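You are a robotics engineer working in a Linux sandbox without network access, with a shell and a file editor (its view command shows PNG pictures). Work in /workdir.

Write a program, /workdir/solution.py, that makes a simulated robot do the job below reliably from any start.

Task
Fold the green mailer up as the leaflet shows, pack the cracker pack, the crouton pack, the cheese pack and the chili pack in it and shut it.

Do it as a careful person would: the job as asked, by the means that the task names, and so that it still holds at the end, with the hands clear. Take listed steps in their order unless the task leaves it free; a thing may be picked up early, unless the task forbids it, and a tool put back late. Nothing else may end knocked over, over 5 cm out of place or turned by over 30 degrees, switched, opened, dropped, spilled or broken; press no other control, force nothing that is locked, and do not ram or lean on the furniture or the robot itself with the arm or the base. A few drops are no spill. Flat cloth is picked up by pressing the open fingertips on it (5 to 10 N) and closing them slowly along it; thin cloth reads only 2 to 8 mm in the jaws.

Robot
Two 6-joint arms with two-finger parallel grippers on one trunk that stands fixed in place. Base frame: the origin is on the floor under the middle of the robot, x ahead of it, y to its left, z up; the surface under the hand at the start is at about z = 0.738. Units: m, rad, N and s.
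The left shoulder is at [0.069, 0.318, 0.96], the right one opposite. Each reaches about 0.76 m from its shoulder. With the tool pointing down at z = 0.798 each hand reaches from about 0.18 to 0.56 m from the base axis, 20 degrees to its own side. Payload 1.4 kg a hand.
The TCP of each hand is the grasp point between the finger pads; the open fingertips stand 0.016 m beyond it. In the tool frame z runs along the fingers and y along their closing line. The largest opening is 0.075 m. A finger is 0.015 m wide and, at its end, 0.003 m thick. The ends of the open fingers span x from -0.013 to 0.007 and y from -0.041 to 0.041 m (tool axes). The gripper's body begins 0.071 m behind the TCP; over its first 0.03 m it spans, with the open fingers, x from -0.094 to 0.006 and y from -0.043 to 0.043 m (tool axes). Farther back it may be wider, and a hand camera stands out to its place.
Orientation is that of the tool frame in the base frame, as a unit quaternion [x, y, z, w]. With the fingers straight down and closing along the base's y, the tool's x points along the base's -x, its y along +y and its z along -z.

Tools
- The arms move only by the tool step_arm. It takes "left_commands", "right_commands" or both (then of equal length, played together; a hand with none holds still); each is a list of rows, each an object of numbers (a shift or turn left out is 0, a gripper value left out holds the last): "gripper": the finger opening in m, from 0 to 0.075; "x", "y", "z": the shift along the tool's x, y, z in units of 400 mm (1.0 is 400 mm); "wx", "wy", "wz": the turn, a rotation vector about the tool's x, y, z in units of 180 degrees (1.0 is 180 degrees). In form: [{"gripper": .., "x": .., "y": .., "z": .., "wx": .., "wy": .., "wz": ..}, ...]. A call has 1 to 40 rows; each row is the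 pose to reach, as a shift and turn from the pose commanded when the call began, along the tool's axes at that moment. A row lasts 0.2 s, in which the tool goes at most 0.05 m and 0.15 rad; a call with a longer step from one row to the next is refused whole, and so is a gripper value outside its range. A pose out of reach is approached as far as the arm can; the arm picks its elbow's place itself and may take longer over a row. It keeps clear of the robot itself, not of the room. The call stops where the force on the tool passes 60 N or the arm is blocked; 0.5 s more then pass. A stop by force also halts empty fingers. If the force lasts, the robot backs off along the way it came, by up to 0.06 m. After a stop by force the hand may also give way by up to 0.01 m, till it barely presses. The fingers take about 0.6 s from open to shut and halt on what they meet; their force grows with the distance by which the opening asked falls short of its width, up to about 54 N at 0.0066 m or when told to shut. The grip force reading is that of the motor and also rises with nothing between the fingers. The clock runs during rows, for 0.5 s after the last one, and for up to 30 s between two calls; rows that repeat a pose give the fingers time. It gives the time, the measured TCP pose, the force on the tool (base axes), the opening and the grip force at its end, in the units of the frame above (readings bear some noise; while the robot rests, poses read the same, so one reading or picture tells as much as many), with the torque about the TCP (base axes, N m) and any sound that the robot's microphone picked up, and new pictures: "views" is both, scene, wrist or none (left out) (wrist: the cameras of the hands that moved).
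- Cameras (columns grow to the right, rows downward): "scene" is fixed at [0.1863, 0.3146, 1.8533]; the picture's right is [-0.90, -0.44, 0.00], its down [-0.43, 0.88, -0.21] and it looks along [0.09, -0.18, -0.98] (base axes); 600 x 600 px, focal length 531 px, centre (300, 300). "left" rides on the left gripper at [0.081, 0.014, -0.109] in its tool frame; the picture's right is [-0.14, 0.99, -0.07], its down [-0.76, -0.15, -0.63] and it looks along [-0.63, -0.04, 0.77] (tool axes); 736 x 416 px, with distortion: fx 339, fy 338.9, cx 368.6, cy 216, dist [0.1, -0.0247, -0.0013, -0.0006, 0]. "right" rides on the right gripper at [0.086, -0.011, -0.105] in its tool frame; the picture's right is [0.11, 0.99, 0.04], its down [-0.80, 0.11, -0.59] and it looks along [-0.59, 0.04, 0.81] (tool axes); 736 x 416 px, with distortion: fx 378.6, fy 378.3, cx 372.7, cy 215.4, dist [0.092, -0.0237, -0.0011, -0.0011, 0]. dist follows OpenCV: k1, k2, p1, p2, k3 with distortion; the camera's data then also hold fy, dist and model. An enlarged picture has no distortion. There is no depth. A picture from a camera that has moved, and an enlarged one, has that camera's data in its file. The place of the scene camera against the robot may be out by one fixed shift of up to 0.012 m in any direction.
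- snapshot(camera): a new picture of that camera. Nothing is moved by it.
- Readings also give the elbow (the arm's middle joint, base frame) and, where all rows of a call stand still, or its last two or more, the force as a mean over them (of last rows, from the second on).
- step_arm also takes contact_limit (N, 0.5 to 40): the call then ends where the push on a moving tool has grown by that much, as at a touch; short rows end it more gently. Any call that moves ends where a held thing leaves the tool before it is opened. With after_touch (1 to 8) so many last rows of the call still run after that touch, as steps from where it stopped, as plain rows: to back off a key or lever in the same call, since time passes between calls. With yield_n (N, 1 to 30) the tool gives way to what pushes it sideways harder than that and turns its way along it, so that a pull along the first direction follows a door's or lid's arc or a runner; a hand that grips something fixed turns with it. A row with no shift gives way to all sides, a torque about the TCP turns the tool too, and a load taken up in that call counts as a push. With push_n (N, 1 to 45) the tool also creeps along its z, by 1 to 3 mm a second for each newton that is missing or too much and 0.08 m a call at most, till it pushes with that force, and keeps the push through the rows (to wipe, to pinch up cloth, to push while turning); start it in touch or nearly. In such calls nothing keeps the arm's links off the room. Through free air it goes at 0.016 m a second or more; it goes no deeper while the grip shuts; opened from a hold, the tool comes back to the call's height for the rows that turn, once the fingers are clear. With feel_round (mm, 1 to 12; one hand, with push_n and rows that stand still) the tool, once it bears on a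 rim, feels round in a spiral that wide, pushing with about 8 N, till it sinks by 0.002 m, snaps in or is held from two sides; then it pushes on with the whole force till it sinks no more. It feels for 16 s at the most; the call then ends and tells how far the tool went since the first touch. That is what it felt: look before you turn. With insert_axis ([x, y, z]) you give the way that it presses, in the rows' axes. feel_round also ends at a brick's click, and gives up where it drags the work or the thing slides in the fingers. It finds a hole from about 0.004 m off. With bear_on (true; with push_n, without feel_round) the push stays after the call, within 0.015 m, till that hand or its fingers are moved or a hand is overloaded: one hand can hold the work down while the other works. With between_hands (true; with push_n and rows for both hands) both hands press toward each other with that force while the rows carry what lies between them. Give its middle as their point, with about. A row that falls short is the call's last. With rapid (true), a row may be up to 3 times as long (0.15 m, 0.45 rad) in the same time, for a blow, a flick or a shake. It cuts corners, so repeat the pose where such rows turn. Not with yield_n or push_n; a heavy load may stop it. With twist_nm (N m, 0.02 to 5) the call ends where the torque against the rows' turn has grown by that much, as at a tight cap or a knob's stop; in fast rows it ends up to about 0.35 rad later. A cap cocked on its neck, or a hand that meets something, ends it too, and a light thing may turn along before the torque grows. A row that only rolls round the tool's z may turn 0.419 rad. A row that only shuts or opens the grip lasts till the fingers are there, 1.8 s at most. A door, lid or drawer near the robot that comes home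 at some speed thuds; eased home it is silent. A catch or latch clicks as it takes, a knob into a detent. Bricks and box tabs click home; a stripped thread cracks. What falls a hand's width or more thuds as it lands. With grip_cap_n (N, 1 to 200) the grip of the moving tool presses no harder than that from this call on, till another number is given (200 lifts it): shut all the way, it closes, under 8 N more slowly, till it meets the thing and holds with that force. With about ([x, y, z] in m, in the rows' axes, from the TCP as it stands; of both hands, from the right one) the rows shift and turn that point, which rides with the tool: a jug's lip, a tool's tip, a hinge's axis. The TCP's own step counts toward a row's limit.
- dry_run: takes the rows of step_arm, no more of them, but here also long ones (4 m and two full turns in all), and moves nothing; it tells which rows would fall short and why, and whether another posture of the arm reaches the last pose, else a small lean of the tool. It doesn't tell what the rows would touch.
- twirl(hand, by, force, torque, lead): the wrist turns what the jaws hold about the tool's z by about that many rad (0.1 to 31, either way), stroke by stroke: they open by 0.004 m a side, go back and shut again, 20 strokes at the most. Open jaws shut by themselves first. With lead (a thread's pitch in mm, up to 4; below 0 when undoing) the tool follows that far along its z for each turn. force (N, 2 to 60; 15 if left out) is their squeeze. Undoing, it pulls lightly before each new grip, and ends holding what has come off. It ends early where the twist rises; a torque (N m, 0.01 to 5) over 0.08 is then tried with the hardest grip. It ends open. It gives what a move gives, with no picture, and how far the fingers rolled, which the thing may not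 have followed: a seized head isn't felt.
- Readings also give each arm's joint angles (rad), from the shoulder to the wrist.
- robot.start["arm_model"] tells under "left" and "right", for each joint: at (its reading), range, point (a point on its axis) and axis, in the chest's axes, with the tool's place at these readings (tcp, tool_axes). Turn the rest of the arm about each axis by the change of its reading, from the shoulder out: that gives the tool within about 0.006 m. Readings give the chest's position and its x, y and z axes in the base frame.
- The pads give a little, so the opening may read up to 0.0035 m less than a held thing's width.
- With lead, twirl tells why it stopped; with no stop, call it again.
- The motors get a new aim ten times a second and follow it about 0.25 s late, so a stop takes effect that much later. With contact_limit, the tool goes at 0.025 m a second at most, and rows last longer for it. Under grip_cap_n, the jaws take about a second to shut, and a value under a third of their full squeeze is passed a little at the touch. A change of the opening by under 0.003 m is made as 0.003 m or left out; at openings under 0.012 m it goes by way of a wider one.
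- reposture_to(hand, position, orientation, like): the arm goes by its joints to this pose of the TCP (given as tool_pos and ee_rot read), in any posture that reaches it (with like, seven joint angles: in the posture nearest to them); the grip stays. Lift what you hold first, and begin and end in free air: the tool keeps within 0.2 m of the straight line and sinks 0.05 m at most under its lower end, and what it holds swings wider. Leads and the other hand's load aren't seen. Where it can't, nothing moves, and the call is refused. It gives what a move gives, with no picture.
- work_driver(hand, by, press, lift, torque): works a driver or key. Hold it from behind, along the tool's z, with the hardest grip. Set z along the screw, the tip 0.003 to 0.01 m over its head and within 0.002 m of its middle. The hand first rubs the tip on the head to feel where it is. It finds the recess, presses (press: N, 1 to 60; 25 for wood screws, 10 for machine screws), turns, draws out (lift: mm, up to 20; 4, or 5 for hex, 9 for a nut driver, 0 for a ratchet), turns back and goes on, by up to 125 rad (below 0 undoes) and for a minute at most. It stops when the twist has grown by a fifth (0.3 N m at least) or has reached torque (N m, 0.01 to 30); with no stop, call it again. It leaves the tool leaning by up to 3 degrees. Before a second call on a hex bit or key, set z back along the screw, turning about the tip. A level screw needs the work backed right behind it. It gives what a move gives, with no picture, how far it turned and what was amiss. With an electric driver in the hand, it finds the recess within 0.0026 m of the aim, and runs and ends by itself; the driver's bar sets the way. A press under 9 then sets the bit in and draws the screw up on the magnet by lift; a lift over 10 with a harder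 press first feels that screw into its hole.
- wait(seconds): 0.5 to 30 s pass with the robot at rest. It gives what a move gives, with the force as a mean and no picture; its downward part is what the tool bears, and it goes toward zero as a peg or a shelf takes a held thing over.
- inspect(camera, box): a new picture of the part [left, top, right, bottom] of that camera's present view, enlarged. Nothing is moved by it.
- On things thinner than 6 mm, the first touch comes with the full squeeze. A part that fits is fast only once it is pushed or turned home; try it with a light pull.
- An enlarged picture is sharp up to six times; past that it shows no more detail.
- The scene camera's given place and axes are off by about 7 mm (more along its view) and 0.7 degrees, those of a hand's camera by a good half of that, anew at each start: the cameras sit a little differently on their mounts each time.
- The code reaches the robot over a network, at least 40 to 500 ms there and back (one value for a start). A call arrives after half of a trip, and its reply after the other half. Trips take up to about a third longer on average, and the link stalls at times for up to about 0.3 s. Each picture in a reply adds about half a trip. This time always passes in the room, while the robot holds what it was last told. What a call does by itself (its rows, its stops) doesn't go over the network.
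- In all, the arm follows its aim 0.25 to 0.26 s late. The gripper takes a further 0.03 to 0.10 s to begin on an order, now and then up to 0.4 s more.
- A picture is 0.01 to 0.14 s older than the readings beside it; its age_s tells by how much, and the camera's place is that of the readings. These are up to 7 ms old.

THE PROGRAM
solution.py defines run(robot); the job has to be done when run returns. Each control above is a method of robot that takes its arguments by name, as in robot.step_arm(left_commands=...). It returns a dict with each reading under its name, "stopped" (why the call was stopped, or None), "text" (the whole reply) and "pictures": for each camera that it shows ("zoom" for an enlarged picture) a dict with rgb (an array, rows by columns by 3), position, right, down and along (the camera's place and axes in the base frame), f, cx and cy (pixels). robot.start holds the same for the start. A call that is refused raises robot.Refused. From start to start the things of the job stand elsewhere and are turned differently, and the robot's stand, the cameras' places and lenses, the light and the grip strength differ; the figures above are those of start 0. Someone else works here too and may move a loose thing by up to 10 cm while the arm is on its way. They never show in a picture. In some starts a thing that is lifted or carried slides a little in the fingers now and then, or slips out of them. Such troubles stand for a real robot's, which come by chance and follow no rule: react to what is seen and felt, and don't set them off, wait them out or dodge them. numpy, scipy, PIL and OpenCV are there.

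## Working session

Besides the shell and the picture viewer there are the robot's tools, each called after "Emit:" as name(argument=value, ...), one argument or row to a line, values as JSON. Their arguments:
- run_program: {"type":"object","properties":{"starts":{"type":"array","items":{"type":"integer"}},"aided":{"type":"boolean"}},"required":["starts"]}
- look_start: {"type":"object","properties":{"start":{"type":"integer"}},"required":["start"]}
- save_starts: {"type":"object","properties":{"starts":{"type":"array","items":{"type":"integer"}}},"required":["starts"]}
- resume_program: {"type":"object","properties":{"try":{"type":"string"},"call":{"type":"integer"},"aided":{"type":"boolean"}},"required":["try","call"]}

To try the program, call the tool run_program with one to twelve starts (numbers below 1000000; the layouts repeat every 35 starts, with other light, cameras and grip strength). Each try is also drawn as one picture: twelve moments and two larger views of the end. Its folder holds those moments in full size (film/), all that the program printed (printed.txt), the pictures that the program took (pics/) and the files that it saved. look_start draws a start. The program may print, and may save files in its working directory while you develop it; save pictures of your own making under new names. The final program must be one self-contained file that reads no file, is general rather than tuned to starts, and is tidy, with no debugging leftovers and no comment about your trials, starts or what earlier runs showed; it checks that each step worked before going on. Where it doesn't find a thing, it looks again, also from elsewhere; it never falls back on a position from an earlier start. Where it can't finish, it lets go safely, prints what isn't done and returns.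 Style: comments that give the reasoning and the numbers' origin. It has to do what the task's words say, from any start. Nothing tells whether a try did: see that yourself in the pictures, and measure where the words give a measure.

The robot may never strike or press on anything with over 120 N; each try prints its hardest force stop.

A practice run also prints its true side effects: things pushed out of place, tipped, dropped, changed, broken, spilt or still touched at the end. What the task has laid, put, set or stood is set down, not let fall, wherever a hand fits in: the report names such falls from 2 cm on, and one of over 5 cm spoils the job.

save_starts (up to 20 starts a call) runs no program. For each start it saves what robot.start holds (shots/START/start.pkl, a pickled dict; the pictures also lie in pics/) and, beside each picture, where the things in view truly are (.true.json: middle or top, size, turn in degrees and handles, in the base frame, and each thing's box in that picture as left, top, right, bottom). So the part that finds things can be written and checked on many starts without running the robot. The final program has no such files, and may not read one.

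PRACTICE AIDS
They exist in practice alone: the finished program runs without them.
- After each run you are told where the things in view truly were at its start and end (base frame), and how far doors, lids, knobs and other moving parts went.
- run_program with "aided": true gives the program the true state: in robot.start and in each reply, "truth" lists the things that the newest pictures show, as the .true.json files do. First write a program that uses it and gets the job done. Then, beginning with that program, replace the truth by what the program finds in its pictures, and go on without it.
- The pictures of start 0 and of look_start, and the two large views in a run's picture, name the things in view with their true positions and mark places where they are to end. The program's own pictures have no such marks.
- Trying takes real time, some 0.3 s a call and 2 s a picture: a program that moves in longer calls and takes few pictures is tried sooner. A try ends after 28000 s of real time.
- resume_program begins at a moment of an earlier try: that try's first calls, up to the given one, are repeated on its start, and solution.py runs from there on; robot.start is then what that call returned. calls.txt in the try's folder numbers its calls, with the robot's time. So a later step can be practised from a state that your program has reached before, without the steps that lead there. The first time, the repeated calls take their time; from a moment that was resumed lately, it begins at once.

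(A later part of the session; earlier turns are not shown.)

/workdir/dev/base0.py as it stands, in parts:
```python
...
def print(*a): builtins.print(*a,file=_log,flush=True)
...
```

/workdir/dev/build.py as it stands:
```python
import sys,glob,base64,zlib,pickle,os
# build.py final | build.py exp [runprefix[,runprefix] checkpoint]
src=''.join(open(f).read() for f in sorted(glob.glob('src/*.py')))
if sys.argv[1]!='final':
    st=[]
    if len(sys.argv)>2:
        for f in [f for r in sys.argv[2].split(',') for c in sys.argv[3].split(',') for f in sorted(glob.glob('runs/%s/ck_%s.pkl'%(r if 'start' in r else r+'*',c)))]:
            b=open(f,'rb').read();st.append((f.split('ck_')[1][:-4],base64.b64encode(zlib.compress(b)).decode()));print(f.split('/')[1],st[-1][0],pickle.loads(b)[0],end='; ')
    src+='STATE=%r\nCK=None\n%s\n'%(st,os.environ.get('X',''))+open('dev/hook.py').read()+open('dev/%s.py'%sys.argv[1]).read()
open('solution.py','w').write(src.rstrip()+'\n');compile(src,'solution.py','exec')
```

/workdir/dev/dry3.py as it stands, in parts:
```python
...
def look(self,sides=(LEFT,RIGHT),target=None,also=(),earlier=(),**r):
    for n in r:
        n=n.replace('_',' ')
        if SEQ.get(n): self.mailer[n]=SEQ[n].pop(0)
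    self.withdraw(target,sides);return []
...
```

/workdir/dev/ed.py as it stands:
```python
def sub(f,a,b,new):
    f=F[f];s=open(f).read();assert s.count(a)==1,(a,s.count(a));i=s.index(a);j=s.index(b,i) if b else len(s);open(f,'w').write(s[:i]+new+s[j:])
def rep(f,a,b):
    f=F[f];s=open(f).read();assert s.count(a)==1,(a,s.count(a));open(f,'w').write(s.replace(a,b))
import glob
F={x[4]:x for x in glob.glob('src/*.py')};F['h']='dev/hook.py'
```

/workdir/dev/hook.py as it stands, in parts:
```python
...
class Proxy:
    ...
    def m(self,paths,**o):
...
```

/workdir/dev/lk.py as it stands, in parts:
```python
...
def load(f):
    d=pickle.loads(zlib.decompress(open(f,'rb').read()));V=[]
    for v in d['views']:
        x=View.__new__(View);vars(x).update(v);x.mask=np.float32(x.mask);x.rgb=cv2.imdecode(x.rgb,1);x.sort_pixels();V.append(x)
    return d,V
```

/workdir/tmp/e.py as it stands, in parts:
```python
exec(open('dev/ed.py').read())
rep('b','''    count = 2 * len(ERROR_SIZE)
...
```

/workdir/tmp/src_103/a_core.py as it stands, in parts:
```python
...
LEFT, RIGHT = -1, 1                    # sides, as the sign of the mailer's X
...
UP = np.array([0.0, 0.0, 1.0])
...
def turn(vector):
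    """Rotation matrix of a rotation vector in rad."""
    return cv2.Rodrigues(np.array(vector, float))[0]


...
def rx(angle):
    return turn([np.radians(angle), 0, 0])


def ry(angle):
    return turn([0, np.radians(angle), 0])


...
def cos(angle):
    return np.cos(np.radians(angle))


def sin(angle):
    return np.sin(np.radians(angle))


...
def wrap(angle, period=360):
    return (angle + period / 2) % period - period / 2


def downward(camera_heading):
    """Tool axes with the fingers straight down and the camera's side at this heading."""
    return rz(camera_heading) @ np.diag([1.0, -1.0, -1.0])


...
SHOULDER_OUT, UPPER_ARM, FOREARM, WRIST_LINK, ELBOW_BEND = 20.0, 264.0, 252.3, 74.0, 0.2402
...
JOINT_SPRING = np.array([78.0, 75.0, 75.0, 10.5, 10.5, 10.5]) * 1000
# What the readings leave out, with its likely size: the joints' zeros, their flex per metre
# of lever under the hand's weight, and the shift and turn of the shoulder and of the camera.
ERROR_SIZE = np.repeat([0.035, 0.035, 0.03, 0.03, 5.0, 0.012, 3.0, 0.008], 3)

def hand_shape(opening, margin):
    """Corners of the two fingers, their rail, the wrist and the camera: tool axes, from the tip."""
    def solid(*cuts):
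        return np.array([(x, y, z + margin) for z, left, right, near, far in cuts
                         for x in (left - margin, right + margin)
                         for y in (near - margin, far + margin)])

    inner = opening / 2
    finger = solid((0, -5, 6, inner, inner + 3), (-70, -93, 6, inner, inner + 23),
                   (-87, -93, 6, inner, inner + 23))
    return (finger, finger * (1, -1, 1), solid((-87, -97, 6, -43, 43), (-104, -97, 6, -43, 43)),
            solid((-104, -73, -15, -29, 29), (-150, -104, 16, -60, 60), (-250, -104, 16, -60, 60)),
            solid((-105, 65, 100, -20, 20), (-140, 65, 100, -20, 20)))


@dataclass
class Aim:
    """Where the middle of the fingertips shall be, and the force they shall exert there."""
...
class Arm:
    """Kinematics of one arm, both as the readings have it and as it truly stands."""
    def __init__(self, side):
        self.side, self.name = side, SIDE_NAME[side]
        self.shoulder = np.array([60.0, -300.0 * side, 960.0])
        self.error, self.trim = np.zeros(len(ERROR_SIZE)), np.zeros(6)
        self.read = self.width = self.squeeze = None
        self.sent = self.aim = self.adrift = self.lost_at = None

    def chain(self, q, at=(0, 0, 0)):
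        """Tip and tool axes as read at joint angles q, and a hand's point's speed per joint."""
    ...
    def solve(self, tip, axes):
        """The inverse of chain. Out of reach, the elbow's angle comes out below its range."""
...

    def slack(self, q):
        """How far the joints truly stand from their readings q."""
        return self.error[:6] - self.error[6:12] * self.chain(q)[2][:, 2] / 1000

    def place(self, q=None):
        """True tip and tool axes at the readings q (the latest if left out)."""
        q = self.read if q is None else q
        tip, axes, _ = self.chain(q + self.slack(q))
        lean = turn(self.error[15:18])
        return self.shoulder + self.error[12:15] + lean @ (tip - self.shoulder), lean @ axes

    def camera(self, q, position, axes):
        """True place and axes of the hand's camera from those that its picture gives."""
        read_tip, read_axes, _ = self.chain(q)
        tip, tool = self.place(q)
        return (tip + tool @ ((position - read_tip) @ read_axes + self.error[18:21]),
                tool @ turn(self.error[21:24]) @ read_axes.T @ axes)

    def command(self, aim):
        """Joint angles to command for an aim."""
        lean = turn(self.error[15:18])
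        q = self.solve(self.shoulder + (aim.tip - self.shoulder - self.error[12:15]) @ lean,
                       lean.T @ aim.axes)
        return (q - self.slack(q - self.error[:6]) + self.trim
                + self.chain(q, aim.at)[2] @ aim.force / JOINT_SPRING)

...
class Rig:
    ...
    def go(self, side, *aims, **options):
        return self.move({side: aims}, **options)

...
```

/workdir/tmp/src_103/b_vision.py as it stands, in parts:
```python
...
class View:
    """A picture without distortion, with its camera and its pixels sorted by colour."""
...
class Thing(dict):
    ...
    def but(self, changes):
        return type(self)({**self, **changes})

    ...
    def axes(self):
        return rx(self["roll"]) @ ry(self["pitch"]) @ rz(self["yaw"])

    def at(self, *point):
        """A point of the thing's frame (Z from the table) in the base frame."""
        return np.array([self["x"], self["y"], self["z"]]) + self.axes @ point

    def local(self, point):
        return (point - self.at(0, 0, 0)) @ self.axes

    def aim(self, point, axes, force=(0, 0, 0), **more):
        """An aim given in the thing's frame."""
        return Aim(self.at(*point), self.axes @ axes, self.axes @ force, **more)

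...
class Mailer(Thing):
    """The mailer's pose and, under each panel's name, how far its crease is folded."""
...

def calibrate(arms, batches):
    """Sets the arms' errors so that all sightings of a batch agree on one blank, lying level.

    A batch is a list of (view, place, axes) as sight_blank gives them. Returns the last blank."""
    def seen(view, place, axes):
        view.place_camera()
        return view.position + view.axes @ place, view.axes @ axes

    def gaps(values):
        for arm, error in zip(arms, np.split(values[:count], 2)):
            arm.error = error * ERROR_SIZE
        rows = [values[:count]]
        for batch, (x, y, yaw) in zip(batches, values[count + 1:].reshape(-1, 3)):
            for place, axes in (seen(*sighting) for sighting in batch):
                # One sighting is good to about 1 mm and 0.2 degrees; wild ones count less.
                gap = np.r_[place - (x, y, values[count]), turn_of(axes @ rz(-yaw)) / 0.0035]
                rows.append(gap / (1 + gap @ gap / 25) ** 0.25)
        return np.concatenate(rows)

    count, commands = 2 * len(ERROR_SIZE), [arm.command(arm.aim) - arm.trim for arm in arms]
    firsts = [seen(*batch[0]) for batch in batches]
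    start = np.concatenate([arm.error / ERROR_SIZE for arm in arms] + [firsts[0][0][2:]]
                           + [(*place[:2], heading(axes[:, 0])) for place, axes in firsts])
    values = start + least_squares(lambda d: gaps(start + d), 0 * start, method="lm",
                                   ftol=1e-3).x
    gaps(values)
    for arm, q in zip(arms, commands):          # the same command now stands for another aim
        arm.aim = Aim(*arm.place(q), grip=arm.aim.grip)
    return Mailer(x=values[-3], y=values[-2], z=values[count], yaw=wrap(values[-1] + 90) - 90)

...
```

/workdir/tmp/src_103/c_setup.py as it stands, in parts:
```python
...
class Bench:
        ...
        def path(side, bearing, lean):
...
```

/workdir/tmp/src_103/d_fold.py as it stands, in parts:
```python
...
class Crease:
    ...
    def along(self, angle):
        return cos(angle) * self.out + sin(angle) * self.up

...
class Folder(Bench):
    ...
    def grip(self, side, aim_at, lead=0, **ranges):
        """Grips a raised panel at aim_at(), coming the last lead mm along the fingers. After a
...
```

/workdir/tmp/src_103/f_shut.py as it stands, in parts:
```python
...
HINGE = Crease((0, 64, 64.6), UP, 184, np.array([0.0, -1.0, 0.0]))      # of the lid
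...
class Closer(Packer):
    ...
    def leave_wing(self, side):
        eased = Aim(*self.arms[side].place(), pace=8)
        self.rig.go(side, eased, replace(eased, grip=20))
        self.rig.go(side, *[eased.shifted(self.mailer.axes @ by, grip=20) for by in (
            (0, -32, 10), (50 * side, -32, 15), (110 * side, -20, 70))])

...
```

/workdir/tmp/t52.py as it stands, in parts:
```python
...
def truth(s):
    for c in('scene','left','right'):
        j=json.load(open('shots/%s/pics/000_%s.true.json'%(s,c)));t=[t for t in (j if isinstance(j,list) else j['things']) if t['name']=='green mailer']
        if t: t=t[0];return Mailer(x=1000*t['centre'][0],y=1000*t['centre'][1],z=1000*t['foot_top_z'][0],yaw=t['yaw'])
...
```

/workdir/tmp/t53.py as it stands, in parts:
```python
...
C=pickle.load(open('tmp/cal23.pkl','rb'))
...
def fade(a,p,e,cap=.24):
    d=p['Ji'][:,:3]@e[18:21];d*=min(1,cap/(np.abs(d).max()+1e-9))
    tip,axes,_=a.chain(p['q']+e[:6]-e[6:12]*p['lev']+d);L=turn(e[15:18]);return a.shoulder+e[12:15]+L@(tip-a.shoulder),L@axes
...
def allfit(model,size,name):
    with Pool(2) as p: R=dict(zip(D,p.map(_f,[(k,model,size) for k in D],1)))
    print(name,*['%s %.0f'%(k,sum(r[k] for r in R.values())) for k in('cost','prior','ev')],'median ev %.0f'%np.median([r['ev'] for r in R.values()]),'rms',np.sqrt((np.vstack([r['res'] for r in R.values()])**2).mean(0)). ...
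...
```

```bash
cd /workdir && cat src/e_pack.py src/f_shut.py
```

```text
# ---------------------------------------------------------------- packing

class Packer(Folder):
    """Lays the packs flat in the tray, their lengths along it: the larger two at the back and
    the smaller two before them. That leaves room at the walls for the lid's wings and flap."""

    def berth(self, pack, side, column):
        """The aim that sets the pack down. Even the longest then ends 9 mm short of the wing.

        The hand leans toward the robot, or its wrist would meet the standing lid: in the back
        row by tilting the pack on its front edge. There it also leans to its own side, so that
        its pads hold the pack 3 mm that way from the tips."""
        if pack["endwise"]:
            return self.mailer.aim((37 * column, -21, BOARD + 5), rx(20) @ downward(-90))
        edge = (42 * column - 3 * side, 57 - pack["width"], BOARD)
        return self.mailer.aim(edge + rx(20) @ (0, pack["width"] / 2, 5),
                               rx(20) @ ry(20 * side) @ downward(90 * side - 90))

    def stow(self, pack, column):
        """Carries the pack to its berth and marks it as stowed, unless it slips out on the way."""
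        def hover(x, **more):
            tip = self.mailer.at(x, -25 * pack["endwise"], 88)
            return replace(self.berth(pack, side, column), tip=tip, pace=25, **more)

        side, _ = self.pick(pack, [(20, pack["endwise"])])
        arm = self.arms[side]
        rise = 80 if distance(pack, self.mailer) < 200 else 25
        if not (self.carry(pack, side, arm.aim.shifted(rise * UP), hover(210 * side, swing=True))
                and self.carry(pack, side, *[hover(40 * column)] * 2)):
            return
        self.measure([self.rig.view(hand) for hand in self.arms])
        berth = self.berth(pack, side, column)
        if not self.carry(pack, side, hover(40 * column),
                          *[berth.shifted(self.mailer.axes @ (0, -6, 28), pace=15)] * 2):
            return
        self.rig.settle(side)
        self.set_down(side, berth, arm.width + 12)
        self.rig.go(side, hover(40 * column, grip=arm.aim.grip), hover(190 * side, grip=arm.aim.grip))
        pack.update(x=berth.tip[0], y=berth.tip[1], yaw=self.mailer["yaw"], stowed=True)

    def covers_floor(self, pack, views):
        """Whether some view shows mostly other than green board where the pack is to lie."""
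        shapes = [pack.draw(view) * view.free for view in views]
        return any(np.sum(shape * (1 - view.mask)) > 0.55 * shape.sum() > 100
                   for shape, view in zip(shapes, views))

    def put_in(self, pack, column):
        for _ in range(6):
            pack["stowed"] = False
            if not self.in_tray(pack):
                self.square_up(45)
            try:
                self.stow(pack, column)
            except Trouble:
                if self.load or not self.in_tray(pack):
                    raise
                print("A pack slipped over the tray and can't be taken up again; it stays where it fell.")
                pack["fallen"] = True
            for side in self.arms:
                self.let_go(side)
            views = self.look(also=("lid",))
            if pack["fallen"] or pack["stowed"] and self.covers_floor(pack, views):
                return
        raise Trouble("a pack won't stay in the fingers")

    def pack_up(self):
        self.packs.sort(key=lambda pack: -pack.area)
        for endwise, row in enumerate((self.packs[:2], self.packs[2:])):
            for column, pack in zip((LEFT, RIGHT), sorted(row, key=lambda pack: -pack["y"])):
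                pack["endwise"] = endwise
                self.put_in(pack, column)


# ---------------------------------------------------------------- shutting

RIM = 66.0                             # the height of the tray's walls
HINGE = Crease((0, 64, 64.6), UP, 184, np.array([0.0, -1.0, 0.0]))      # of the lid
SHUT_X = 460       # any nearer, the hands that turn the lid would bring their cameras to the chest


def flap_edge(lid, flap):
    """The middle of the tuck flap's free edge at these angles."""
    return HINGE.at(lid, 124.6) + 58 * HINGE.along(lid + flap)


def flat_on(lean):
    """Axes of the left hand that turn its fingers' flat side to the tray, leaning off it."""
    return rx(lean) @ ry(-35) @ downward(180)


class Closer(Packer):
    """Shuts the lid with its wings and its tuck flap inside. The right hand holds the mailer,
    and the left one works near it, or the mailer would swivel."""

    def side_views(self, sides):
        """Views in which the lid and its flap show in profile."""
        def beside(side):
            return self.mailer.aim((200 * side, -80, 150), ry(25 * side) @ downward(90 * side - 90),
                                   grip=75, swing=True, pace=40)

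        self.rig.move({side: [beside(side)] * 2 for side in sides})
        return [self.rig.view(side) for side in sides]

    def wing_aim(self, side, wing, lid, press=0, **more):
        """The aim that grips a wing by its corner. The hand stands 38 degrees off the crease, which
        its sloping side must not cross, and leans 77 at most, or its camera meets the table."""
        folded = rx(lid) @ rz(-side * wing)
        axes = folded @ ry(min(38, 77 - lid) * side) @ downward(90 * side - 90)
        tip = HINGE.centre + (92.2 * side, 0, 0) + folded @ (40 * side, 0, 90) + axes @ (3, 0, 10)
        return self.mailer.aim(tip, axes, -press * UP, pace=6, **more)

    def take_wing(self, side):
        name = SIDE_NAME[side] + " lid wing"
        self.grip(side, lambda: self.wing_aim(side, self.mailer[name], self.mailer["lid"]),
                  lid=(0, 40), **{name: (0, 90)})
        return self.mailer[name]

    def leave_wing(self, side):
        eased = Aim(*self.arms[side].place(), pace=8)
        self.rig.go(side, eased, replace(eased, grip=20))
        self.rig.go(side, *[eased.shifted(self.mailer.axes @ by, grip=20) for by in (
            (0, -32, 10), (50 * side, -32, 15), (110 * side, -20, 70))])

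    def wings_in(self):
        """Both hands fold the wings and by them bring the lid half down, where they enter the
        tray. The right one stays, as the lid would spring up again."""
        def both(*rows, **options):
            self.rig.move({side: [self.wing_aim(side, max(wing, start[side]), *row) for wing, *row in rows]
                           for side in self.arms}, **options)

        self.square_up(20)
        for _ in range(3):
            start = {side: self.take_wing(side) for side in (RIGHT, LEFT)}
            # It is lifted a little on the way to its place; dragged by its lid, it would tip over.
            both(*[(wing, 0, 0.5) for wing in np.linspace(0, 95, 9)], (95, 0, -4), (95, 0, -4))
            self.mailer.update({"left lid wing": 89, "right lid wing": 89}, **self.square(SHUT_X))
            both(*[(95, 0, -4)] * 3, (95, 0, 0), (95, 10, 2), (95, 20, 2), (95, 30, 3))
            # For the last of the way the grip is light, so that the wings can turn in it.
            both((95, 30, 3), (94, 40, 4), *[(92, 52, 5)] * 10, grip_cap_n=5)
            self.pinch(RIGHT)
            self.leave_wing(LEFT)
            self.look([LEFT], earlier=self.side_views([LEFT]), lid=(0, 70))
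            # A wing that comes down on a wall stops the lid before 30 degrees.
            if self.mailer["lid"] > 36:
                return
            self.leave_wing(RIGHT)
            self.look(lid=(0, 40), left_lid_wing=(30, 90), right_lid_wing=(30, 90))
        raise Trouble("the lid's wings won't enter the tray")

    def lid_aim(self, lid, press, x=60, radius=98):
        """The right fingertips bear on the lid. Pushing straight down they would slide off it,
        and square to it they would shove the mailer away; so they push in between."""
        return self.mailer.aim(HINGE.at(lid, radius, 2) + (x, 0, 0), ry(40) @ downward(-90),
                               press * HINGE.along(150 + lid / 3), pace=5)

    def lower_lid(self):
        """Half open, the lid is too steep to be pressed on. So the left hand draws it down by
        its flap, and only then hands it over to the right fingertips."""
        def aim(lid, press=0):
            slope = lid - max(lid - 46, 0) * 0.3      # a flap bent ahead would tip the mailer
            tip = HINGE.at(lid, 124.6) + 30 * HINGE.along(slope) + (-45, 0, 0)
            return self.mailer.aim(tip, rx(slope) @ ry(-25) @ downward(180), -press * UP, pace=6)

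        self.grip(LEFT, lambda: aim(self.mailer["lid"] - 2), 52, lid=(30, 70))
        self.leave_wing(RIGHT)
        self.rig.go(LEFT, *[aim(lid, 3) for lid in np.linspace(self.mailer["lid"], 70, 4)])
        self.look([RIGHT], lid=(50, 85))
        self.come_down(RIGHT, *[self.lid_aim(self.mailer["lid"] - 2, f) for f in (0, 3, 3)], height=75)
        loose = Aim(*self.arms[LEFT].place(), pace=10)
        self.rig.go(LEFT, loose, replace(loose, grip=50), loose.shifted(-52 * loose.axes[:, 2], grip=50),
                    loose.shifted(self.mailer.axes @ (-100, -45, 60), grip=50, pace=25))

    def bend_flap(self):
        """The left hand bends the flap down over the front wall, which breaks its crease. That
        levers the lid's front up, so the right hand holds the lid down near its hinge."""
        def aim(angle, share=1.3):      # an unbroken crease takes more than it yields at
            return self.mailer.aim(edge.at(angle, 38, 4), flat_on(10), share * edge.push(angle, 38), pace=6)

        edge, hold = Crease((35, -65.5, 64), (0, -1, 0), 175, -UP), partial(self.lid_aim, radius=40)
        self.rig.go(RIGHT, *[self.lid_aim(a, 4) for a in np.linspace(self.mailer["lid"], 88, 4)],
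                    *[self.lid_aim(*row) for row in ((90, 9), (90, 9), (88, 3), (72, 1), (55, 0))],
                    *[hold(*row) for row in ((35, 0), (35, 0), (65, 2), (80, 8), (90, 20), (90, 20))])
        self.look([LEFT], lid=(60, 92))
        self.come_down(LEFT, aim(-18), height=60)
        self.braced(LEFT, *map(aim, np.linspace(0, 60, 6)), aim(60), aim(60))
        self.braced(LEFT, aim(40, 0.4), aim(0))
        self.rig.go(LEFT, aim(-18).shifted(self.mailer.axes @ (-80, -40, 70), pace=20))
        self.withdraw(sides=[LEFT])
        self.rig.go(RIGHT, hold(85, 5), hold(65, 1), hold(35, 0))
        self.let_go(RIGHT)

    def flap_seen(self, sides=(LEFT, RIGHT)):
        """Where the flap's edge is."""
        self.measure(self.side_views(sides), lid=(35, 95), tuck_flap=(4, 112))
        return flap_edge(self.mailer["lid"], self.mailer["tuck flap"])

    def raise_lid(self):
        """Lifts the lid by the flap's edge, which leans on the side of the left fingers."""
        def aim(lid, push, back=0):
            _, y, z = flap_edge(lid, self.mailer["tuck flap"])
            return self.mailer.aim((38, y + 2 - back, max(z - 24, 10)), flat_on(30),
                                   (0, push, push / 2), pace=6)

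        lids = [lid for lid in np.arange(self.mailer["lid"], 40, -2)
                if flap_edge(lid, self.mailer["tuck flap"])[2] < 128]
        self.come_down(LEFT, aim(lids[0], 0, 42), height=90)
        self.braced(LEFT, aim(lids[0], 0, 6), *map(aim, lids, np.linspace(2.5, 1, len(lids))))
        self.lift_off(LEFT, self.mailer.axes @ (-60, -55, 60))

    def shoehorn(self):
        """Folds the flap under by its edge, with the side of the left fingers, and sets these just
        inside the front wall, where they will guide it down."""
        def aim(y, z, lean, push, lift=0.0, x=45):
            return self.mailer.aim((x, y, z), flat_on(lean), (0, push, lift), pace=5)

        _, y, z = flap_edge(self.mailer["lid"], self.mailer["tuck flap"]) - (0, 4, 16)
        self.come_down(LEFT, aim(y - 18, z, 0, 0, x=68), height=70)
        # The crease yields at 3.7 N square to the flap's edge, or at half of that if it has been
        # folded under before. End on, it takes more at first.
        push = np.interp(self.mailer["tuck flap"], (33, 48), (3.4, 1.8))
        self.braced(LEFT, aim(y, z, 0, 0.6 * push, x=68), aim(y + 8, z - 2, 0, 1.5 * push, -1, x=68),
                    aim(-78, 82, 10, 1.2 * push, x=62))
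        for _ in range(4):
            self.braced(LEFT, *[aim(-50, 78, 17, push, 0.3)] * 2)
            lag = -50 - self.mailer.local(self.arms[LEFT].place()[0])[1]
            if lag < 2.5:
                break
            push += min(0.25 * lag, 2)
        self.braced(LEFT, aim(-50, 60, 17, push, -0.5), *[aim(-51, 48, 17, push - 1, -1.5)] * 2,
                    *[aim(-55, 48, 22, 0, -1)] * 3)
        self.lift_off(RIGHT, self.mailer.axes @ (40, 0, 100))

    def tuck_in(self, edge):
        rim = self.mailer.aim((99, 0, RIM), ry(40) @ downward(-90), pace=10)
        self.rig.go(RIGHT, rim.shifted(rim.axes @ (0, 0, -70), swing=True, pace=40))
        self.come_down(RIGHT, *[replace(rim, force=-f * UP) for f in (0, 3, 25)], height=12)
        # The lid has to rise as the flap is pushed under it. For that the flap's edge must stand
        # 35 mm higher than the lid's crease, and the wings' friction may keep it lower.
        for _ in range(3):
            if edge[2] < 100:
                self.raise_lid()
                edge = self.flap_seen([LEFT])
        self.shoehorn()
        # At 72 degrees the flap is 20 mm down in the tray, and the fingers must make room.
        self.come_down(RIGHT, *[self.lid_aim(*row, 67) for row in (
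            (54, 0), (62, 4), (68, 6), (72, 7), (72, 7))], height=45)
        # The fingertip lags by up to 10 degrees, and by more if the flap has caught on something.
        # It stays where it has met the lid, or it would swivel the mailer as that comes free.
        touch = self.mailer.local(self.arms[RIGHT].place()[0])
        press = partial(self.lid_aim, x=touch[0], radius=np.hypot(*(touch - HINGE.centre)[1:]))
        entered = HINGE.angle_of(touch) > 58
        self.rig.move({LEFT: [Aim(*self.arms[LEFT].place(), pace=6)],
                       RIGHT: [press(72, 6) if entered else press(HINGE.angle_of(touch), 5)]})
        horn = self.arms[LEFT].aim
        self.rig.go(LEFT, horn.shifted(self.mailer.axes @ (0, -14, 40), force=2 * UP),
                    horn.shifted(self.mailer.axes @ (0, -60, 55), pace=12),
                    horn.shifted(self.mailer.axes @ (-70, -60, 100), pace=25))
        if entered:
            self.rig.go(RIGHT, press(82, 7), *[press(90, 9)] * 3)
        self.let_go(RIGHT)

    def shut(self):
        self.wings_in()
        self.lower_lid()
        self.bend_flap()
        pressed = False
        for _ in range(7):
            edge = self.flap_seen()
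            if edge[1] < -72 or edge[2] > RIM - 10:         # not in the tray
                self.tuck_in(edge)
                pressed = False
            elif pressed and self.mailer["lid"] > 87:
                self.withdraw()
                return
            else:
                self.come_down(RIGHT, *[self.lid_aim(a, f, 0) for a, f in (
                    (78, 0), (88, 4), (90, 15), (90, 15))], height=50)
                self.let_go(RIGHT)
                pressed = True
        raise Trouble("the lid won't stay shut")


# ---------------------------------------------------------------- the job

class Job(Closer):
    def steps(self):
        return [("finding the mailer and the packs", self.survey),
                ("laying the mailer out", self.lay_out),
                ("folding the mailer up", self.fold_tray),
                ("packing the four packs", self.pack_up),
                ("shutting the lid", self.shut)]

    def give_up(self):
        """Puts back what is held and takes the hands away, as far as they can still be moved."""
        for side, arm in self.arms.items():
            with suppress(Trouble, self.rig.robot.Refused):
                if self.load and self.load[0] == side:
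                    home = self.load[1]
                    self.rig.go(side, arm.aim.shifted(80 * UP), home.shifted(80 * UP, swing=True))
                    self.set_down(side, home, 75)
                self.let_go(side)


def run(robot):
    job = Job(robot)
    steps = job.steps()
    for done, (_, step) in enumerate(steps):
        try:
            step()
        except (Trouble, robot.Refused) as trouble:
            job.give_up()
            print(f"Stopped, as {trouble}. Not done: {', '.join(what for what, _ in steps[done:])}.")
            return
    print("The mailer is folded, packed and shut.")
```

```bash
cd /workdir && python3 - <<'E'
exec(open('dev/ed.py').read())
sub('a',"# What the readings leave out, with","\n\ndef hand_shape",'''# What the readings leave out, its mean and its spread: the joints' zeros, their flex per metre
# of lever under the hand's weight, and the shift and turn of the arm's frame and of the camera.
ERROR_MEAN = np.r_[[0] * 6, [0.015] * 6, [0] * 4, -0.015, [0] * 7]
ERROR_SPREAD = np.repeat([0.012, 0.05, 0.015, 0.02, 3.0, 0.008, 3.5, 0.007], 3)
ELBOW_ERROR = 0.15                     # the most that the frame's shift amounts to at the elbow
''')
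rep('a','''        self.error, self.trim = np.zeros(len(ERROR_SIZE)), np.zeros(6)
''','''        self.home, self.trim = self.shoulder + (330, 0, -150), np.zeros(6)
        self.assume(0 * ERROR_SPREAD)
''')
sub('a','    def slack(self, q):','    def camera(self, q','''    def assume(self, scores):
        """Sets the errors, each given in spreads from its mean. In the middle of its reach the tip
        is read about right, so the frame is shifted against what the joints' errors do there."""
        self.scores, self.error = scores, ERROR_MEAN + scores * ERROR_SPREAD
        q = self.solve(self.home, downward(180))
        self.shift = self.error[12:15] - self.slack(q) @ self.chain(q)[2]

    def slack(self, q):
        """How far the joints truly stand from their readings q."""
        return self.error[:6] - self.error[6:12] * self.chain(q)[2][:, 2] / 1000

    def frame(self, q, sense):
        """The frame's turn and shift, which fade as the arm stretches. The joint angles q are
        those before (sense 1) or after (sense -1) they are applied."""
        pitches, links = (q[1], q[1] + q[2] - ELBOW_BEND), (UPPER_ARM, FOREARM)
        span = turn([0, 0, q[0]]) @ (np.sin(pitches) @ links, 0, np.cos(pitches) @ links)
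        stretch = self.shift @ (span + sense * self.shift / 3) / (UPPER_ARM * FOREARM)
        bend = q[2] - ELBOW_BEND - sense * np.sign(stretch) * ELBOW_ERROR / 2
        share = np.clip(ELBOW_ERROR * np.sin(bend) / (abs(stretch) + 1e-9), 0, 1)
        return turn(share * self.error[15:18]), share * self.shift

    def place(self, q=None):
        """True tip and tool axes at the readings q (the latest if left out)."""
        q = self.read if q is None else q
        q = q + self.slack(q)
        (tip, axes, _), (lean, shift) = self.chain(q), self.frame(q, 1)
        return self.home + shift + lean @ (tip - self.home), lean @ axes

''')
sub('a','''        lean = turn(self.error[15:18])
        q = self.solve(self.shoulder''','        return (q - self.slack(q','''        lean, shift = self.frame(self.solve(aim.tip, aim.axes), -1)
        q = self.solve(self.home + (aim.tip - self.home - shift) @ lean, lean.T @ aim.axes)
''')
rep('b','''        for arm, error in zip(arms, np.split(values[:count], 2)):
            arm.error = error * ERROR_SIZE
''','''        for arm, scores in zip(arms, np.split(values[:count], 2)):
            arm.assume(scores)
''')
rep('b','2 * len(ERROR_SIZE)','2 * len(ERROR_SPREAD)')
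rep('b','arm.error / ERROR_SIZE for','arm.scores for')
E
cat > tmp/t58.py <<'E'
import sys;sys.path.insert(0,'tmp')
from t53 import *
def new(a,p,e):
    s=np.r_[e[:18],np.zeros(6)]/ERROR_SPREAD
    if (s!=a.scores).any(): a.assume(s)
    return a.place(p['q'])
if __name__=='__main__':
    R=allfit(new,ERROR_SPREAD[:18],'new');print([round(R[k]['cost']) for k in(('71',-1),('106',-1),('79',-1),('114',-1),('111',1),('118',-1))])
    for k in(('114',-1),('111',1),('118',-1),('85',1)):
        a=Arm(k[1]);a.assume(R[k]['e']/ERROR_SPREAD);d=np.random.default_rng(0);o=[]
        for el in(20,25,30,40,60,90,130,160):
            E=[]
            for _ in range(100):
                l=d.uniform(70,100)-el*.55;q=np.radians([d.uniform(-70,70),l,el,np.clip(d.uniform(130,190)-l-el,-85,85),d.uniform(-40,40),d.uniform(-100,100)])
                E.append(np.linalg.norm(a.chain(a.command(Aim(*a.place(q))))[0]-a.chain(q)[0]))
            o.append('%d: %.1f/%.1f'%(el,np.mean(E),max(E)))
        print(k,a.shift,*o)
E
time OMP_NUM_THREADS=1 python3 tmp/t58.py
```

```text
new cost 1770 prior 491 ev 5003 median ev 101 rms [0.68, 0.8, 0.75, 0.81, 0.74, 0.68]
[55, 44, 57, 58, 111, 46]
('114', -1) [29.1 -5.8 -2.3] 20: 3.0/24.7 25: 1.1/7.9 30: 1.2/10.5 40: 0.6/4.5 60: 0.3/1.8 90: 0.2/1.0 130: 0.0/0.0 160: 0.0/0.0
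('111', 1) [ 19.2   0.2   2.9] 20: 2.0/5.9 25: 1.6/5.1 30: 1.7/10.3 40: 1.3/5.6 60: 0.3/1.8 90: 0.0/0.0 130: 0.0/0.0 160: 0.0/0.0
('118', -1) [-24.2  -3.1   7.3] 20: 0.9/13.3 25: 0.8/6.5 30: 0.8/5.2 40: 0.6/3.3 60: 0.4/1.9 90: 0.0/0.0 130: 0.0/0.0 160: 0.0/0.0
('85', 1) [ 3.1  1.9  2.4] 20: 3.2/6.0 25: 1.4/2.8 30: 0.0/0.2 40: 0.0/0.1 60: 0.0/0.1 90: 0.0/0.1 130: 0.0/0.0 160: 0.0/0.0
real	0m9.435s
user	0m16.262s
sys	0m0.086s
```

```bash
cd /workdir && python3 - <<'E'
exec(open('dev/ed.py').read())
sub('a','    def frame(self, q, sense):','    def place(self','''    def frame(self, q):
        """The frame's turn and shift, which fade as the arm stretches."""
        pitches, links = (q[1], q[1] + q[2] - ELBOW_BEND), (UPPER_ARM, FOREARM)
        span = turn([0, 0, q[0]]) @ (np.sin(pitches) @ links, 0, np.cos(pitches) @ links)
        stretch = abs(self.shift @ span) / (UPPER_ARM * FOREARM) + 1e-9
        share = np.clip(ELBOW_ERROR * np.sin(q[2] - ELBOW_BEND) / stretch, 0, 1)
        return turn(share * self.error[15:18]), share * self.shift

''')
rep('a','self.frame(q, 1)','self.frame(q)')
sub('a','''        lean, shift = self.frame(self.solve''','        return (q - self.slack(q','''        q = self.solve(aim.tip, aim.axes)
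        for _ in range(3):
            lean, shift = self.frame(q)
            q = self.solve(self.home + (aim.tip - self.home - shift) @ lean, lean.T @ aim.axes)
''')
E
time OMP_NUM_THREADS=1 python3 tmp/t58.py; sed -n 115,200p src/a_core.py
```

```text
new cost 1736 prior 480 ev 4967 median ev 101 rms [0.66, 0.78, 0.75, 0.79, 0.75, 0.68]
[56, 43, 50, 49, 111, 41]
('114', -1) [30.4 -6.5 -1.6] 20: 3.0/18.9 25: 5.3/28.2 30: 3.7/13.4 40: 0.5/2.0 60: 0.1/0.6 90: 0.0/0.1 130: 0.0/0.0 160: 0.0/0.0
('111', 1) [ 21.7   1.3   3.5] 20: 2.3/8.2 25: 3.8/12.9 30: 3.1/18.4 40: 0.5/3.3 60: 0.1/0.4 90: 0.0/0.0 130: 0.0/0.0 160: 0.0/0.0
('118', -1) [-22.9  -3.3   8.2] 20: 3.1/11.4 25: 3.7/12.1 30: 2.5/12.0 40: 0.7/2.4 60: 0.1/0.3 90: 0.0/0.0 130: 0.0/0.0 160: 0.0/0.0
('85', 1) [ 3.1  1.9  2.4] 20: 0.7/5.2 25: 0.0/0.2 30: 0.0/0.1 40: 0.0/0.1 60: 0.0/0.1 90: 0.0/0.1 130: 0.0/0.0 160: 0.0/0.0
        return replace(self, tip=self.tip + by, **changes)


class Arm:
    """Kinematics of one arm, both as the readings have it and as it truly stands."""

    def __init__(self, side):
        self.side, self.name = side, SIDE_NAME[side]
        self.shoulder = np.array([60.0, -300.0 * side, 960.0])
        self.home, self.trim = self.shoulder + (330, 0, -150), np.zeros(6)
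        self.assume(0 * ERROR_SPREAD)
        self.read = self.width = self.squeeze = None
        self.sent = self.aim = self.adrift = self.lost_at = None

    def chain(self, q, at=(0, 0, 0)):
        """Tip and tool axes as read at joint angles q, and a hand's point's speed per joint."""
        plane = turn([0, 0, q[0]])
        place = self.shoulder + plane[:, 0] * SHOULDER_OUT
        pivots, spindles = [self.shoulder], [UP] + [plane[:, 1]] * 3
        for length, pitch in ((UPPER_ARM, q[1]), (FOREARM, q[1] + q[2] - ELBOW_BEND),
                              (WRIST_LINK, sum(q[1:4]))):
            pivots.append(place)
            place = place + length * (plane[:, 0] * np.sin(pitch) + UP * np.cos(pitch))
        wrist = plane @ turn([0, sum(q[1:4]), 0]) @ turn([q[4], 0, 0])
        axes = wrist @ turn([0, 0, q[5]])
        tip = place + axes @ WRIST_TO_TIP
        spindles += [wrist[:, 0], wrist[:, 2]]
        return tip, axes, np.cross(spindles, tip + axes @ at - np.array(pivots + [place, place]))

    def solve(self, tip, axes):
        """The inverse of chain. Out of reach, the elbow's angle comes out below its range."""
        wrist = tip - axes @ WRIST_TO_TIP - self.shoulder
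        bearing = np.arctan2(wrist[1], wrist[0])
        local = turn([0, 0, -bearing]) @ axes
        pitch = np.arctan2(local[0, 2], local[2, 2]) % (2 * np.pi)
        out = np.hypot(*wrist[:2]) - SHOULDER_OUT - WRIST_LINK * np.sin(pitch)
        up = wrist[2] - WRIST_LINK * np.cos(pitch)
        stretch = (out ** 2 + up ** 2 - UPPER_ARM ** 2 - FOREARM ** 2) / (2 * UPPER_ARM * FOREARM)
        bend = np.arccos(np.clip(stretch, -1, 1))
        lift = np.arctan2(out, up) - np.arctan2(FOREARM * np.sin(bend),
                                                UPPER_ARM + FOREARM * np.cos(bend))
        elbow = bend + ELBOW_BEND
        return np.array([bearing, lift, elbow, pitch - lift - elbow,
                         -np.arcsin(np.clip(local[1, 2], -1, 1)),
                         np.arctan2(local[1, 0], local[1, 1])])

    def assume(self, scores):
        """Sets the errors, each given in spreads from its mean. In the middle of its reach the tip
        is read about right, so the frame is shifted against what the joints' errors do there."""
        self.scores, self.error = scores, ERROR_MEAN + scores * ERROR_SPREAD
        q = self.solve(self.home, downward(180))
        self.shift = self.error[12:15] - self.slack(q) @ self.chain(q)[2]

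    def slack(self, q):
        """How far the joints truly stand from their readings q."""
        return self.error[:6] - self.error[6:12] * self.chain(q)[2][:, 2] / 1000

    def frame(self, q):
        """The frame's turn and shift, which fade as the arm stretches."""
        pitches, links = (q[1], q[1] + q[2] - ELBOW_BEND), (UPPER_ARM, FOREARM)
        span = turn([0, 0, q[0]]) @ (np.sin(pitches) @ links, 0, np.cos(pitches) @ links)
        stretch = abs(self.shift @ span) / (UPPER_ARM * FOREARM) + 1e-9
        share = np.clip(ELBOW_ERROR * np.sin(q[2] - ELBOW_BEND) / stretch, 0, 1)
        return turn(share * self.error[15:18]), share * self.shift

    def place(self, q=None):
        """True tip and tool axes at the readings q (the latest if left out)."""
        q = self.read if q is None else q
        q = q + self.slack(q)
        (tip, axes, _), (lean, shift) = self.chain(q), self.frame(q)
        return self.home + shift + lean @ (tip - self.home), lean @ axes

    def camera(self, q, position, axes):
        """True place and axes of the hand's camera from those that its picture gives."""
        read_tip, read_axes, _ = self.chain(q)
        tip, tool = self.place(q)
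        return (tip + tool @ ((position - read_tip) @ read_axes + self.error[18:21]),
                tool @ turn(self.error[21:24]) @ read_axes.T @ axes)

    def command(self, aim):
        """Joint angles to command for an aim."""
        q = self.solve(aim.tip, aim.axes)
        for _ in range(3):
            lean, shift = self.frame(q)
            q = self.solve(self.home + (aim.tip - self.home - shift) @ lean, lean.T @ aim.axes)
        return (q - self.slack(q - self.error[:6]) + self.trim
real	0m9.423s
user	0m15.309s
sys	0m0.158s
```

```bash
cd /workdir && python3 - <<'E'
exec(open('dev/ed.py').read())
rep('a','''        self.home, self.trim = self.shoulder + (330, 0, -150), np.zeros(6)
''','''        self.trim = np.zeros(6)
''')
rep('a','''        q = self.solve(self.home, downward(180))
        self.shift = self.error[12:15] - self.slack(q) @ self.chain(q)[2]
''','''        q = self.solve(self.shoulder + MID_REACH, downward(180))
        self.shift = (self.error[12:15] - self.slack(q) @ self.chain(q)[2]
                      - np.cross(self.error[15:18], MID_REACH))
''')
rep('a','''ELBOW_ERROR = 0.15 ''','''MID_REACH = (330, 0, -150)             # from the shoulder
ELBOW_ERROR = 0.15 ''')
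sub('a','    def frame(self, q):','    def camera(self','''    def fade(self, q):
        """The share of the frame's shift and turn that holds; it shrinks as the arm stretches."""
        pitches, links = (q[1], q[1] + q[2] - ELBOW_BEND), (UPPER_ARM, FOREARM)
        span = turn([0, 0, q[0]]) @ (np.sin(pitches) @ links, 0, np.cos(pitches) @ links)
        stretch = abs(self.shift @ span) / (UPPER_ARM * FOREARM) + 1e-9
        return np.clip(ELBOW_ERROR * np.sin(q[2] - ELBOW_BEND) / stretch, 0, 1)

    def place(self, q=None):
        """True tip and tool axes at the readings q (the latest if left out)."""
        q = self.read if q is None else q
        q = q + self.slack(q)
        (tip, axes, _), share = self.chain(q), self.fade(q)
        lean = turn(share * self.error[15:18])
        return self.shoulder + share * self.shift + lean @ (tip - self.shoulder), lean @ axes

''')
sub('a','''        q = self.solve(aim.tip, aim.axes)
        for _ in range(3):''','        return (q - self.slack(q','''        share = 1.0
        for _ in range(8):
            lean = turn(share * self.error[15:18])
            q = self.solve(self.shoulder + (aim.tip - self.shoulder - share * self.shift) @ lean,
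                           lean.T @ aim.axes)
            share += 0.7 * (self.fade(q) - share)
            if share == 1:
                break
''')
E
time OMP_NUM_THREADS=1 python3 tmp/t58.py
```

```text
new cost 1738 prior 481 ev 4961 median ev 101 rms [0.66, 0.76, 0.76, 0.79, 0.77, 0.67]
[64, 46, 45, 38, 115, 42]
('114', -1) [30.2 -8.1 -4.6] 20: 4.4/21.2 25: 2.0/8.0 30: 0.8/2.1 40: 0.2/0.3 60: 0.0/0.1 90: 0.0/0.0 130: 0.0/0.0 160: 0.0/0.0
('111', 1) [19.1  5.4 -4.5] 20: 4.0/10.6 25: 1.5/3.7 30: 0.4/1.1 40: 0.1/0.2 60: 0.0/0.0 90: 0.0/0.0 130: 0.0/0.0 160: 0.0/0.0
('118', -1) [-23.1  -7.3   4.1] 20: 0.1/0.7 25: 0.0/0.1 30: 0.0/0.1 40: 0.0/0.1 60: 0.0/0.1 90: 0.0/0.0 130: 0.0/0.0 160: 0.0/0.0
('85', 1) [ 1.2  1.3 -1.8] 20: 0.0/0.1 25: 0.0/0.1 30: 0.0/0.1 40: 0.0/0.1 60: 0.0/0.1 90: 0.0/0.1 130: 0.0/0.0 160: 0.0/0.0
real	0m9.381s
user	0m15.379s
sys	0m0.158s
```

```bash
cd /workdir && cat > tmp/t59.py <<'E'
import sys;sys.path.insert(0,'tmp')
from t53 import *
OLD={};exec(''.join(open(f).read() for f in sorted(glob.glob('tmp/src_103/*.py'))).replace('@dataclass','@dataclass'),OLD:=dict(__name__='__main__'))
R=pickle.load(open('tmp/fit_new.pkl','rb'))
def one(s):
    T,L=C[s];T=Mailer(T);o=[]
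    for ns in(OLD,globals()):
        arms={sd:ns['Arm'](sd) for sd in(-1,1)}
        for a in arms.values(): a.aim=Aim(a.shoulder+(300,0,0),downward(180))
        batch=[]
        for sd,g,p,ax in L:
            v=View.__new__(View);v.arm=arms[sd];v.given=g;batch.append((v,p,ax))
        t=time.time();m=ns['calibrate'](list(arms.values()),[batch]);m=ns['calibrate'](list(arms.values()),[batch]);t=time.time()-t
        res=[np.linalg.norm(m.local(v.position+v.axes@p)) for v,p,ax in batch];E=[]
        for sd,a in arms.items():
            b=Arm(sd);b.assume(R[s,sd]['e']/ERROR_SPREAD);W=m.but(dict(x=395,y=0,yaw=-90))
            for P,ax in(((100*sd,86,0),downward(-90)),((0,0,0),ry(40*sd)@downward(-90)),((105*sd,25,20),rx(47)@downward(-90)),((100*sd,-64,30),ry(43*sd)@downward(90*sd-90)),((-40,-100,10),ry(25*sd)@downward(180))):
                aim=W.aim(P,ax);E.append(T.local(b.place(a.command(aim))[0])-m.local(aim.tip))
        o.append((np.r_[T.local(m.at(0,0,0)),wrap(m['yaw']-T['yaw'])],max(res),np.linalg.norm(E,axis=1),t))
    return o
with Pool(2) as p: O=p.map(one,C,1)
for s,o in zip(C,O): print('%3s'%s,*['| %s res %4.1f tip %.1f/%.1f %.0fs'%(' '.join('%5.1f'%x for x in a),r,e.mean(),e.max(),t) for a,r,e,t in o])
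E
time OMP_NUM_THREADS=1 python3 tmp/t59.py
```

```text
105 |  -0.9   6.8   1.9  -0.1 res  2.6 tip 0.7/1.6 3s |   0.9  -0.2   0.4   0.2 res  2.8 tip 0.3/0.7 3s
107 |  -0.7  -3.3   1.8  -0.1 res  2.1 tip 0.5/0.7 4s |   0.6   1.0  -1.6  -0.6 res  2.2 tip 0.4/0.5 4s
108 |  -7.2  -9.0   2.7   0.5 res  1.2 tip 0.8/1.3 4s |   0.4   0.6  -1.0  -0.4 res  1.2 tip 0.4/0.5 4s
 70 |   0.9   7.6   1.2  -0.0 res  2.1 tip 1.1/1.8 2s |   1.3   0.1  -0.7   0.4 res  2.2 tip 0.4/0.7 3s
 71 | -13.4  -3.5   1.6   2.1 res 11.5 tip 1.9/9.7 4s |  -0.5   2.1  -0.9  -0.9 res  2.2 tip 0.9/2.5 5s
 78 |   5.0   2.4   2.4  -0.7 res  2.2 tip 0.6/0.9 3s |   0.4  -3.3  -1.6   0.1 res  2.1 tip 0.3/0.6 4s
 79 | -10.8 -18.2  -1.0   2.0 res  5.6 tip 3.3/11.9 4s |   0.5   0.3  -2.8  -0.2 res  3.5 tip 0.7/0.9 4s
 81 |   1.6   0.4   0.4  -0.1 res  2.0 tip 0.4/0.7 3s |  -0.2   0.4  -2.1   0.4 res  2.3 tip 0.3/0.4 3s
 86 |   9.0   5.5   1.4  -2.1 res  2.5 tip 0.5/0.8 3s |  -1.0  -1.1  -1.8  -0.3 res  2.5 tip 0.6/0.8 4s
 88 |  -2.5  -7.9   1.5   1.2 res  1.8 tip 0.5/0.8 3s |  -1.0   0.5  -0.9  -0.1 res  1.8 tip 0.1/0.2 4s
 89 |  -8.1   7.2  -1.0   0.5 res  2.2 tip 0.8/1.3 3s |  -1.0   0.4  -0.8  -0.3 res  2.0 tip 0.5/1.0 4s
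106 | -12.8  -4.1  -0.2   2.3 res 12.0 tip 2.4/9.8 4s |  -0.9   1.7  -0.8  -0.7 res  1.5 tip 0.6/1.7 4s
109 |  10.1  -2.1  -1.1  -1.3 res  3.0 tip 1.2/2.3 4s |  -0.8   0.6  -3.4   0.4 res  3.3 tip 0.7/1.4 5s
110 |   4.6  -4.1   0.8  -0.5 res  2.3 tip 0.9/1.0 4s |  -1.2   0.8  -2.4  -0.6 res  2.2 tip 0.3/0.7 4s
111 |   2.6  -8.1   1.2  -0.9 res 15.4 tip 2.5/6.7 4s |   1.6   1.4  -2.7   0.3 res  2.7 tip 1.7/4.1 5s
112 |  10.4  12.3  -0.8  -0.8 res  4.9 tip 1.4/3.7 3s |  -2.0   0.5  -0.7   0.3 res  5.0 tip 0.9/1.7 3s
114 | -12.0 -20.0   0.2   2.4 res  4.8 tip 3.2/13.9 4s |  -0.2   0.4  -1.9  -0.0 res  2.1 tip 0.5/0.8 3s
115 |  12.2  -4.8   0.2  -2.3 res  2.2 tip 0.9/4.3 3s |  -3.7  -0.8  -2.7  -0.2 res  2.0 tip 0.7/3.3 4s
117 | -10.2   1.5  -1.0   1.4 res  1.9 tip 0.8/2.3 3s |  -1.2  -0.6  -1.3   0.3 res  2.2 tip 0.3/1.4 4s
118 |  14.0  14.3  -2.4  -2.5 res  2.7 tip 2.0/4.5 4s |  -0.1   1.3  -1.2  -0.5 res  2.9 tip 0.7/1.0 4s
122 |  -7.1  -7.1  -0.9  -1.0 res  1.7 tip 0.7/1.1 4s |  -0.3   1.0  -3.5   0.3 res  1.7 tip 0.5/0.7 4s
123 |  -1.4  -8.9   1.5   1.1 res  1.8 tip 0.4/0.8 3s |  -0.1  -0.1  -1.3  -0.2 res  1.9 tip 0.4/0.6 4s
 85 |   1.2  -4.5   1.5   0.3 res  1.9 tip 0.4/0.7 3s |   0.6   0.1  -1.7  -0.2 res  2.0 tip 0.3/0.4 3s
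real	1m24.856s
user	2m43.262s
sys	0m0.108s
```

```bash
cd /workdir && python3 - <<'E'
exec(open('dev/ed.py').read())
rep('f','''    def wings_in(self):
        """Both hands fold the wings and by them bring the lid half down, where they enter the
        tray. The right one stays, as the lid would spring up again."""
''','''    def flap_aim(self, lid, press=0):
        """The left hand's grip on the tuck flap before it is folded."""
        slope = lid - max(lid - 46, 0) * 0.3      # a flap bent ahead would tip the mailer
        tip = HINGE.at(lid, 124.6) + 30 * HINGE.along(slope) + (-45, 0, 0)
        return self.mailer.aim(tip, rx(slope) @ ry(-25) @ downward(180), -press * UP, pace=6)

    def wings_in(self):
        """Both hands fold the wings and by them bring the lid half down, where they enter the
        tray. The right one stays, as the lid would spring up again, and the left takes the flap."""
''')
rep('f','''            if self.mailer["lid"] > 36:
                return
''','''            if self.mailer["lid"] > 36:
                with suppress(Trouble):
                    self.grip(LEFT, lambda: self.flap_aim(self.mailer["lid"] - 2), 52, lid=(30, 70))
                    return
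''')
sub('f','''        def aim(lid, press=0):
            slope''','''        self.look([RIGHT], lid=(50, 85))''','''        self.leave_wing(RIGHT)
        self.rig.go(LEFT, *[self.flap_aim(lid, 3) for lid in np.linspace(self.mailer["lid"], 70, 4)])
''')
E
cat dev/dry3.py | head -40; python3 dev/build.py full && cp -r src tmp/src_104; cat dev/sum.sh
```

```text
"""dry3.py x 'code': dry-run code on the sources, the mailer at x"""
import glob,sys,os
src=''.join(open(f).read() for f in sorted(glob.glob('src/*.py')));lib=open('dev/drylib.py').read().replace('cc[0]<205','cc[0]<225')
exec(src);exec(lib)
Rig=DryRig
SEQ={}
def look(self,sides=(LEFT,RIGHT),target=None,also=(),earlier=(),**r):
    for n in r:
        n=n.replace('_',' ')
        if SEQ.get(n): self.mailer[n]=SEQ[n].pop(0)
    self.withdraw(target,sides);return []
Folder.look=look;Folder.measure=lambda *a,**k:[];DryRig.view=lambda *a:None;Packer.held_off=lambda *a:0;Packer.covers_floor=Folder.pinch=Bench.sight_pack=Bench.holds=lambda *a:True
def new(x=380,y=0,yaw=-90,**k):
    global job
    job=Job(Fake());job.fakew=0;job.table=Table.__new__(Table);job.table.ahead=np.array([1.,0,0]);job.table.edge=x-85;job.mailer.update(x=x,y=y,yaw=yaw);job.mailer.update({n.replace('_',' '):v for n,v in k.items()});job.rig.quiet=True;job.withdraw();job.rig.quiet=False;return job
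TRAY={n:90 for n in PANELS if n not in('floor','lid','tuck flap') and 'wing' not in n}
exec(sys.argv[1] if len(sys.argv)>1 else sys.stdin.read())
#!/bin/bash
# sum.sh run : one short block per start
for d in $(ls -d runs/$1_start* | sort -V); do echo "== ${d#runs/}: $(grep -oE '^CK [a-zA-Z]+ #[0-9]+' $d/log.txt | sed 's/CK //; s/ #/:/' | tr '\n' ' ') | $(grep -E '^(TROUBLE|real|[A-Za-z]*Error)' $d/log.txt | tr '\n' ' ' | cut -c1-170)"; grep -E '^   > ' $d/log.txt | grep -v 'heard: click' | sed -E 's/ hand ?: row.? [0-9, -]+ \(row [0-9]+: the arm would//; s/stopped in row [0-9]+ //; s/^   >//; s/; short by.*//; s/\[.*\]//' | cut -c1-70 | head -${N:-6} | tr '\n' ';'; echo; done
```

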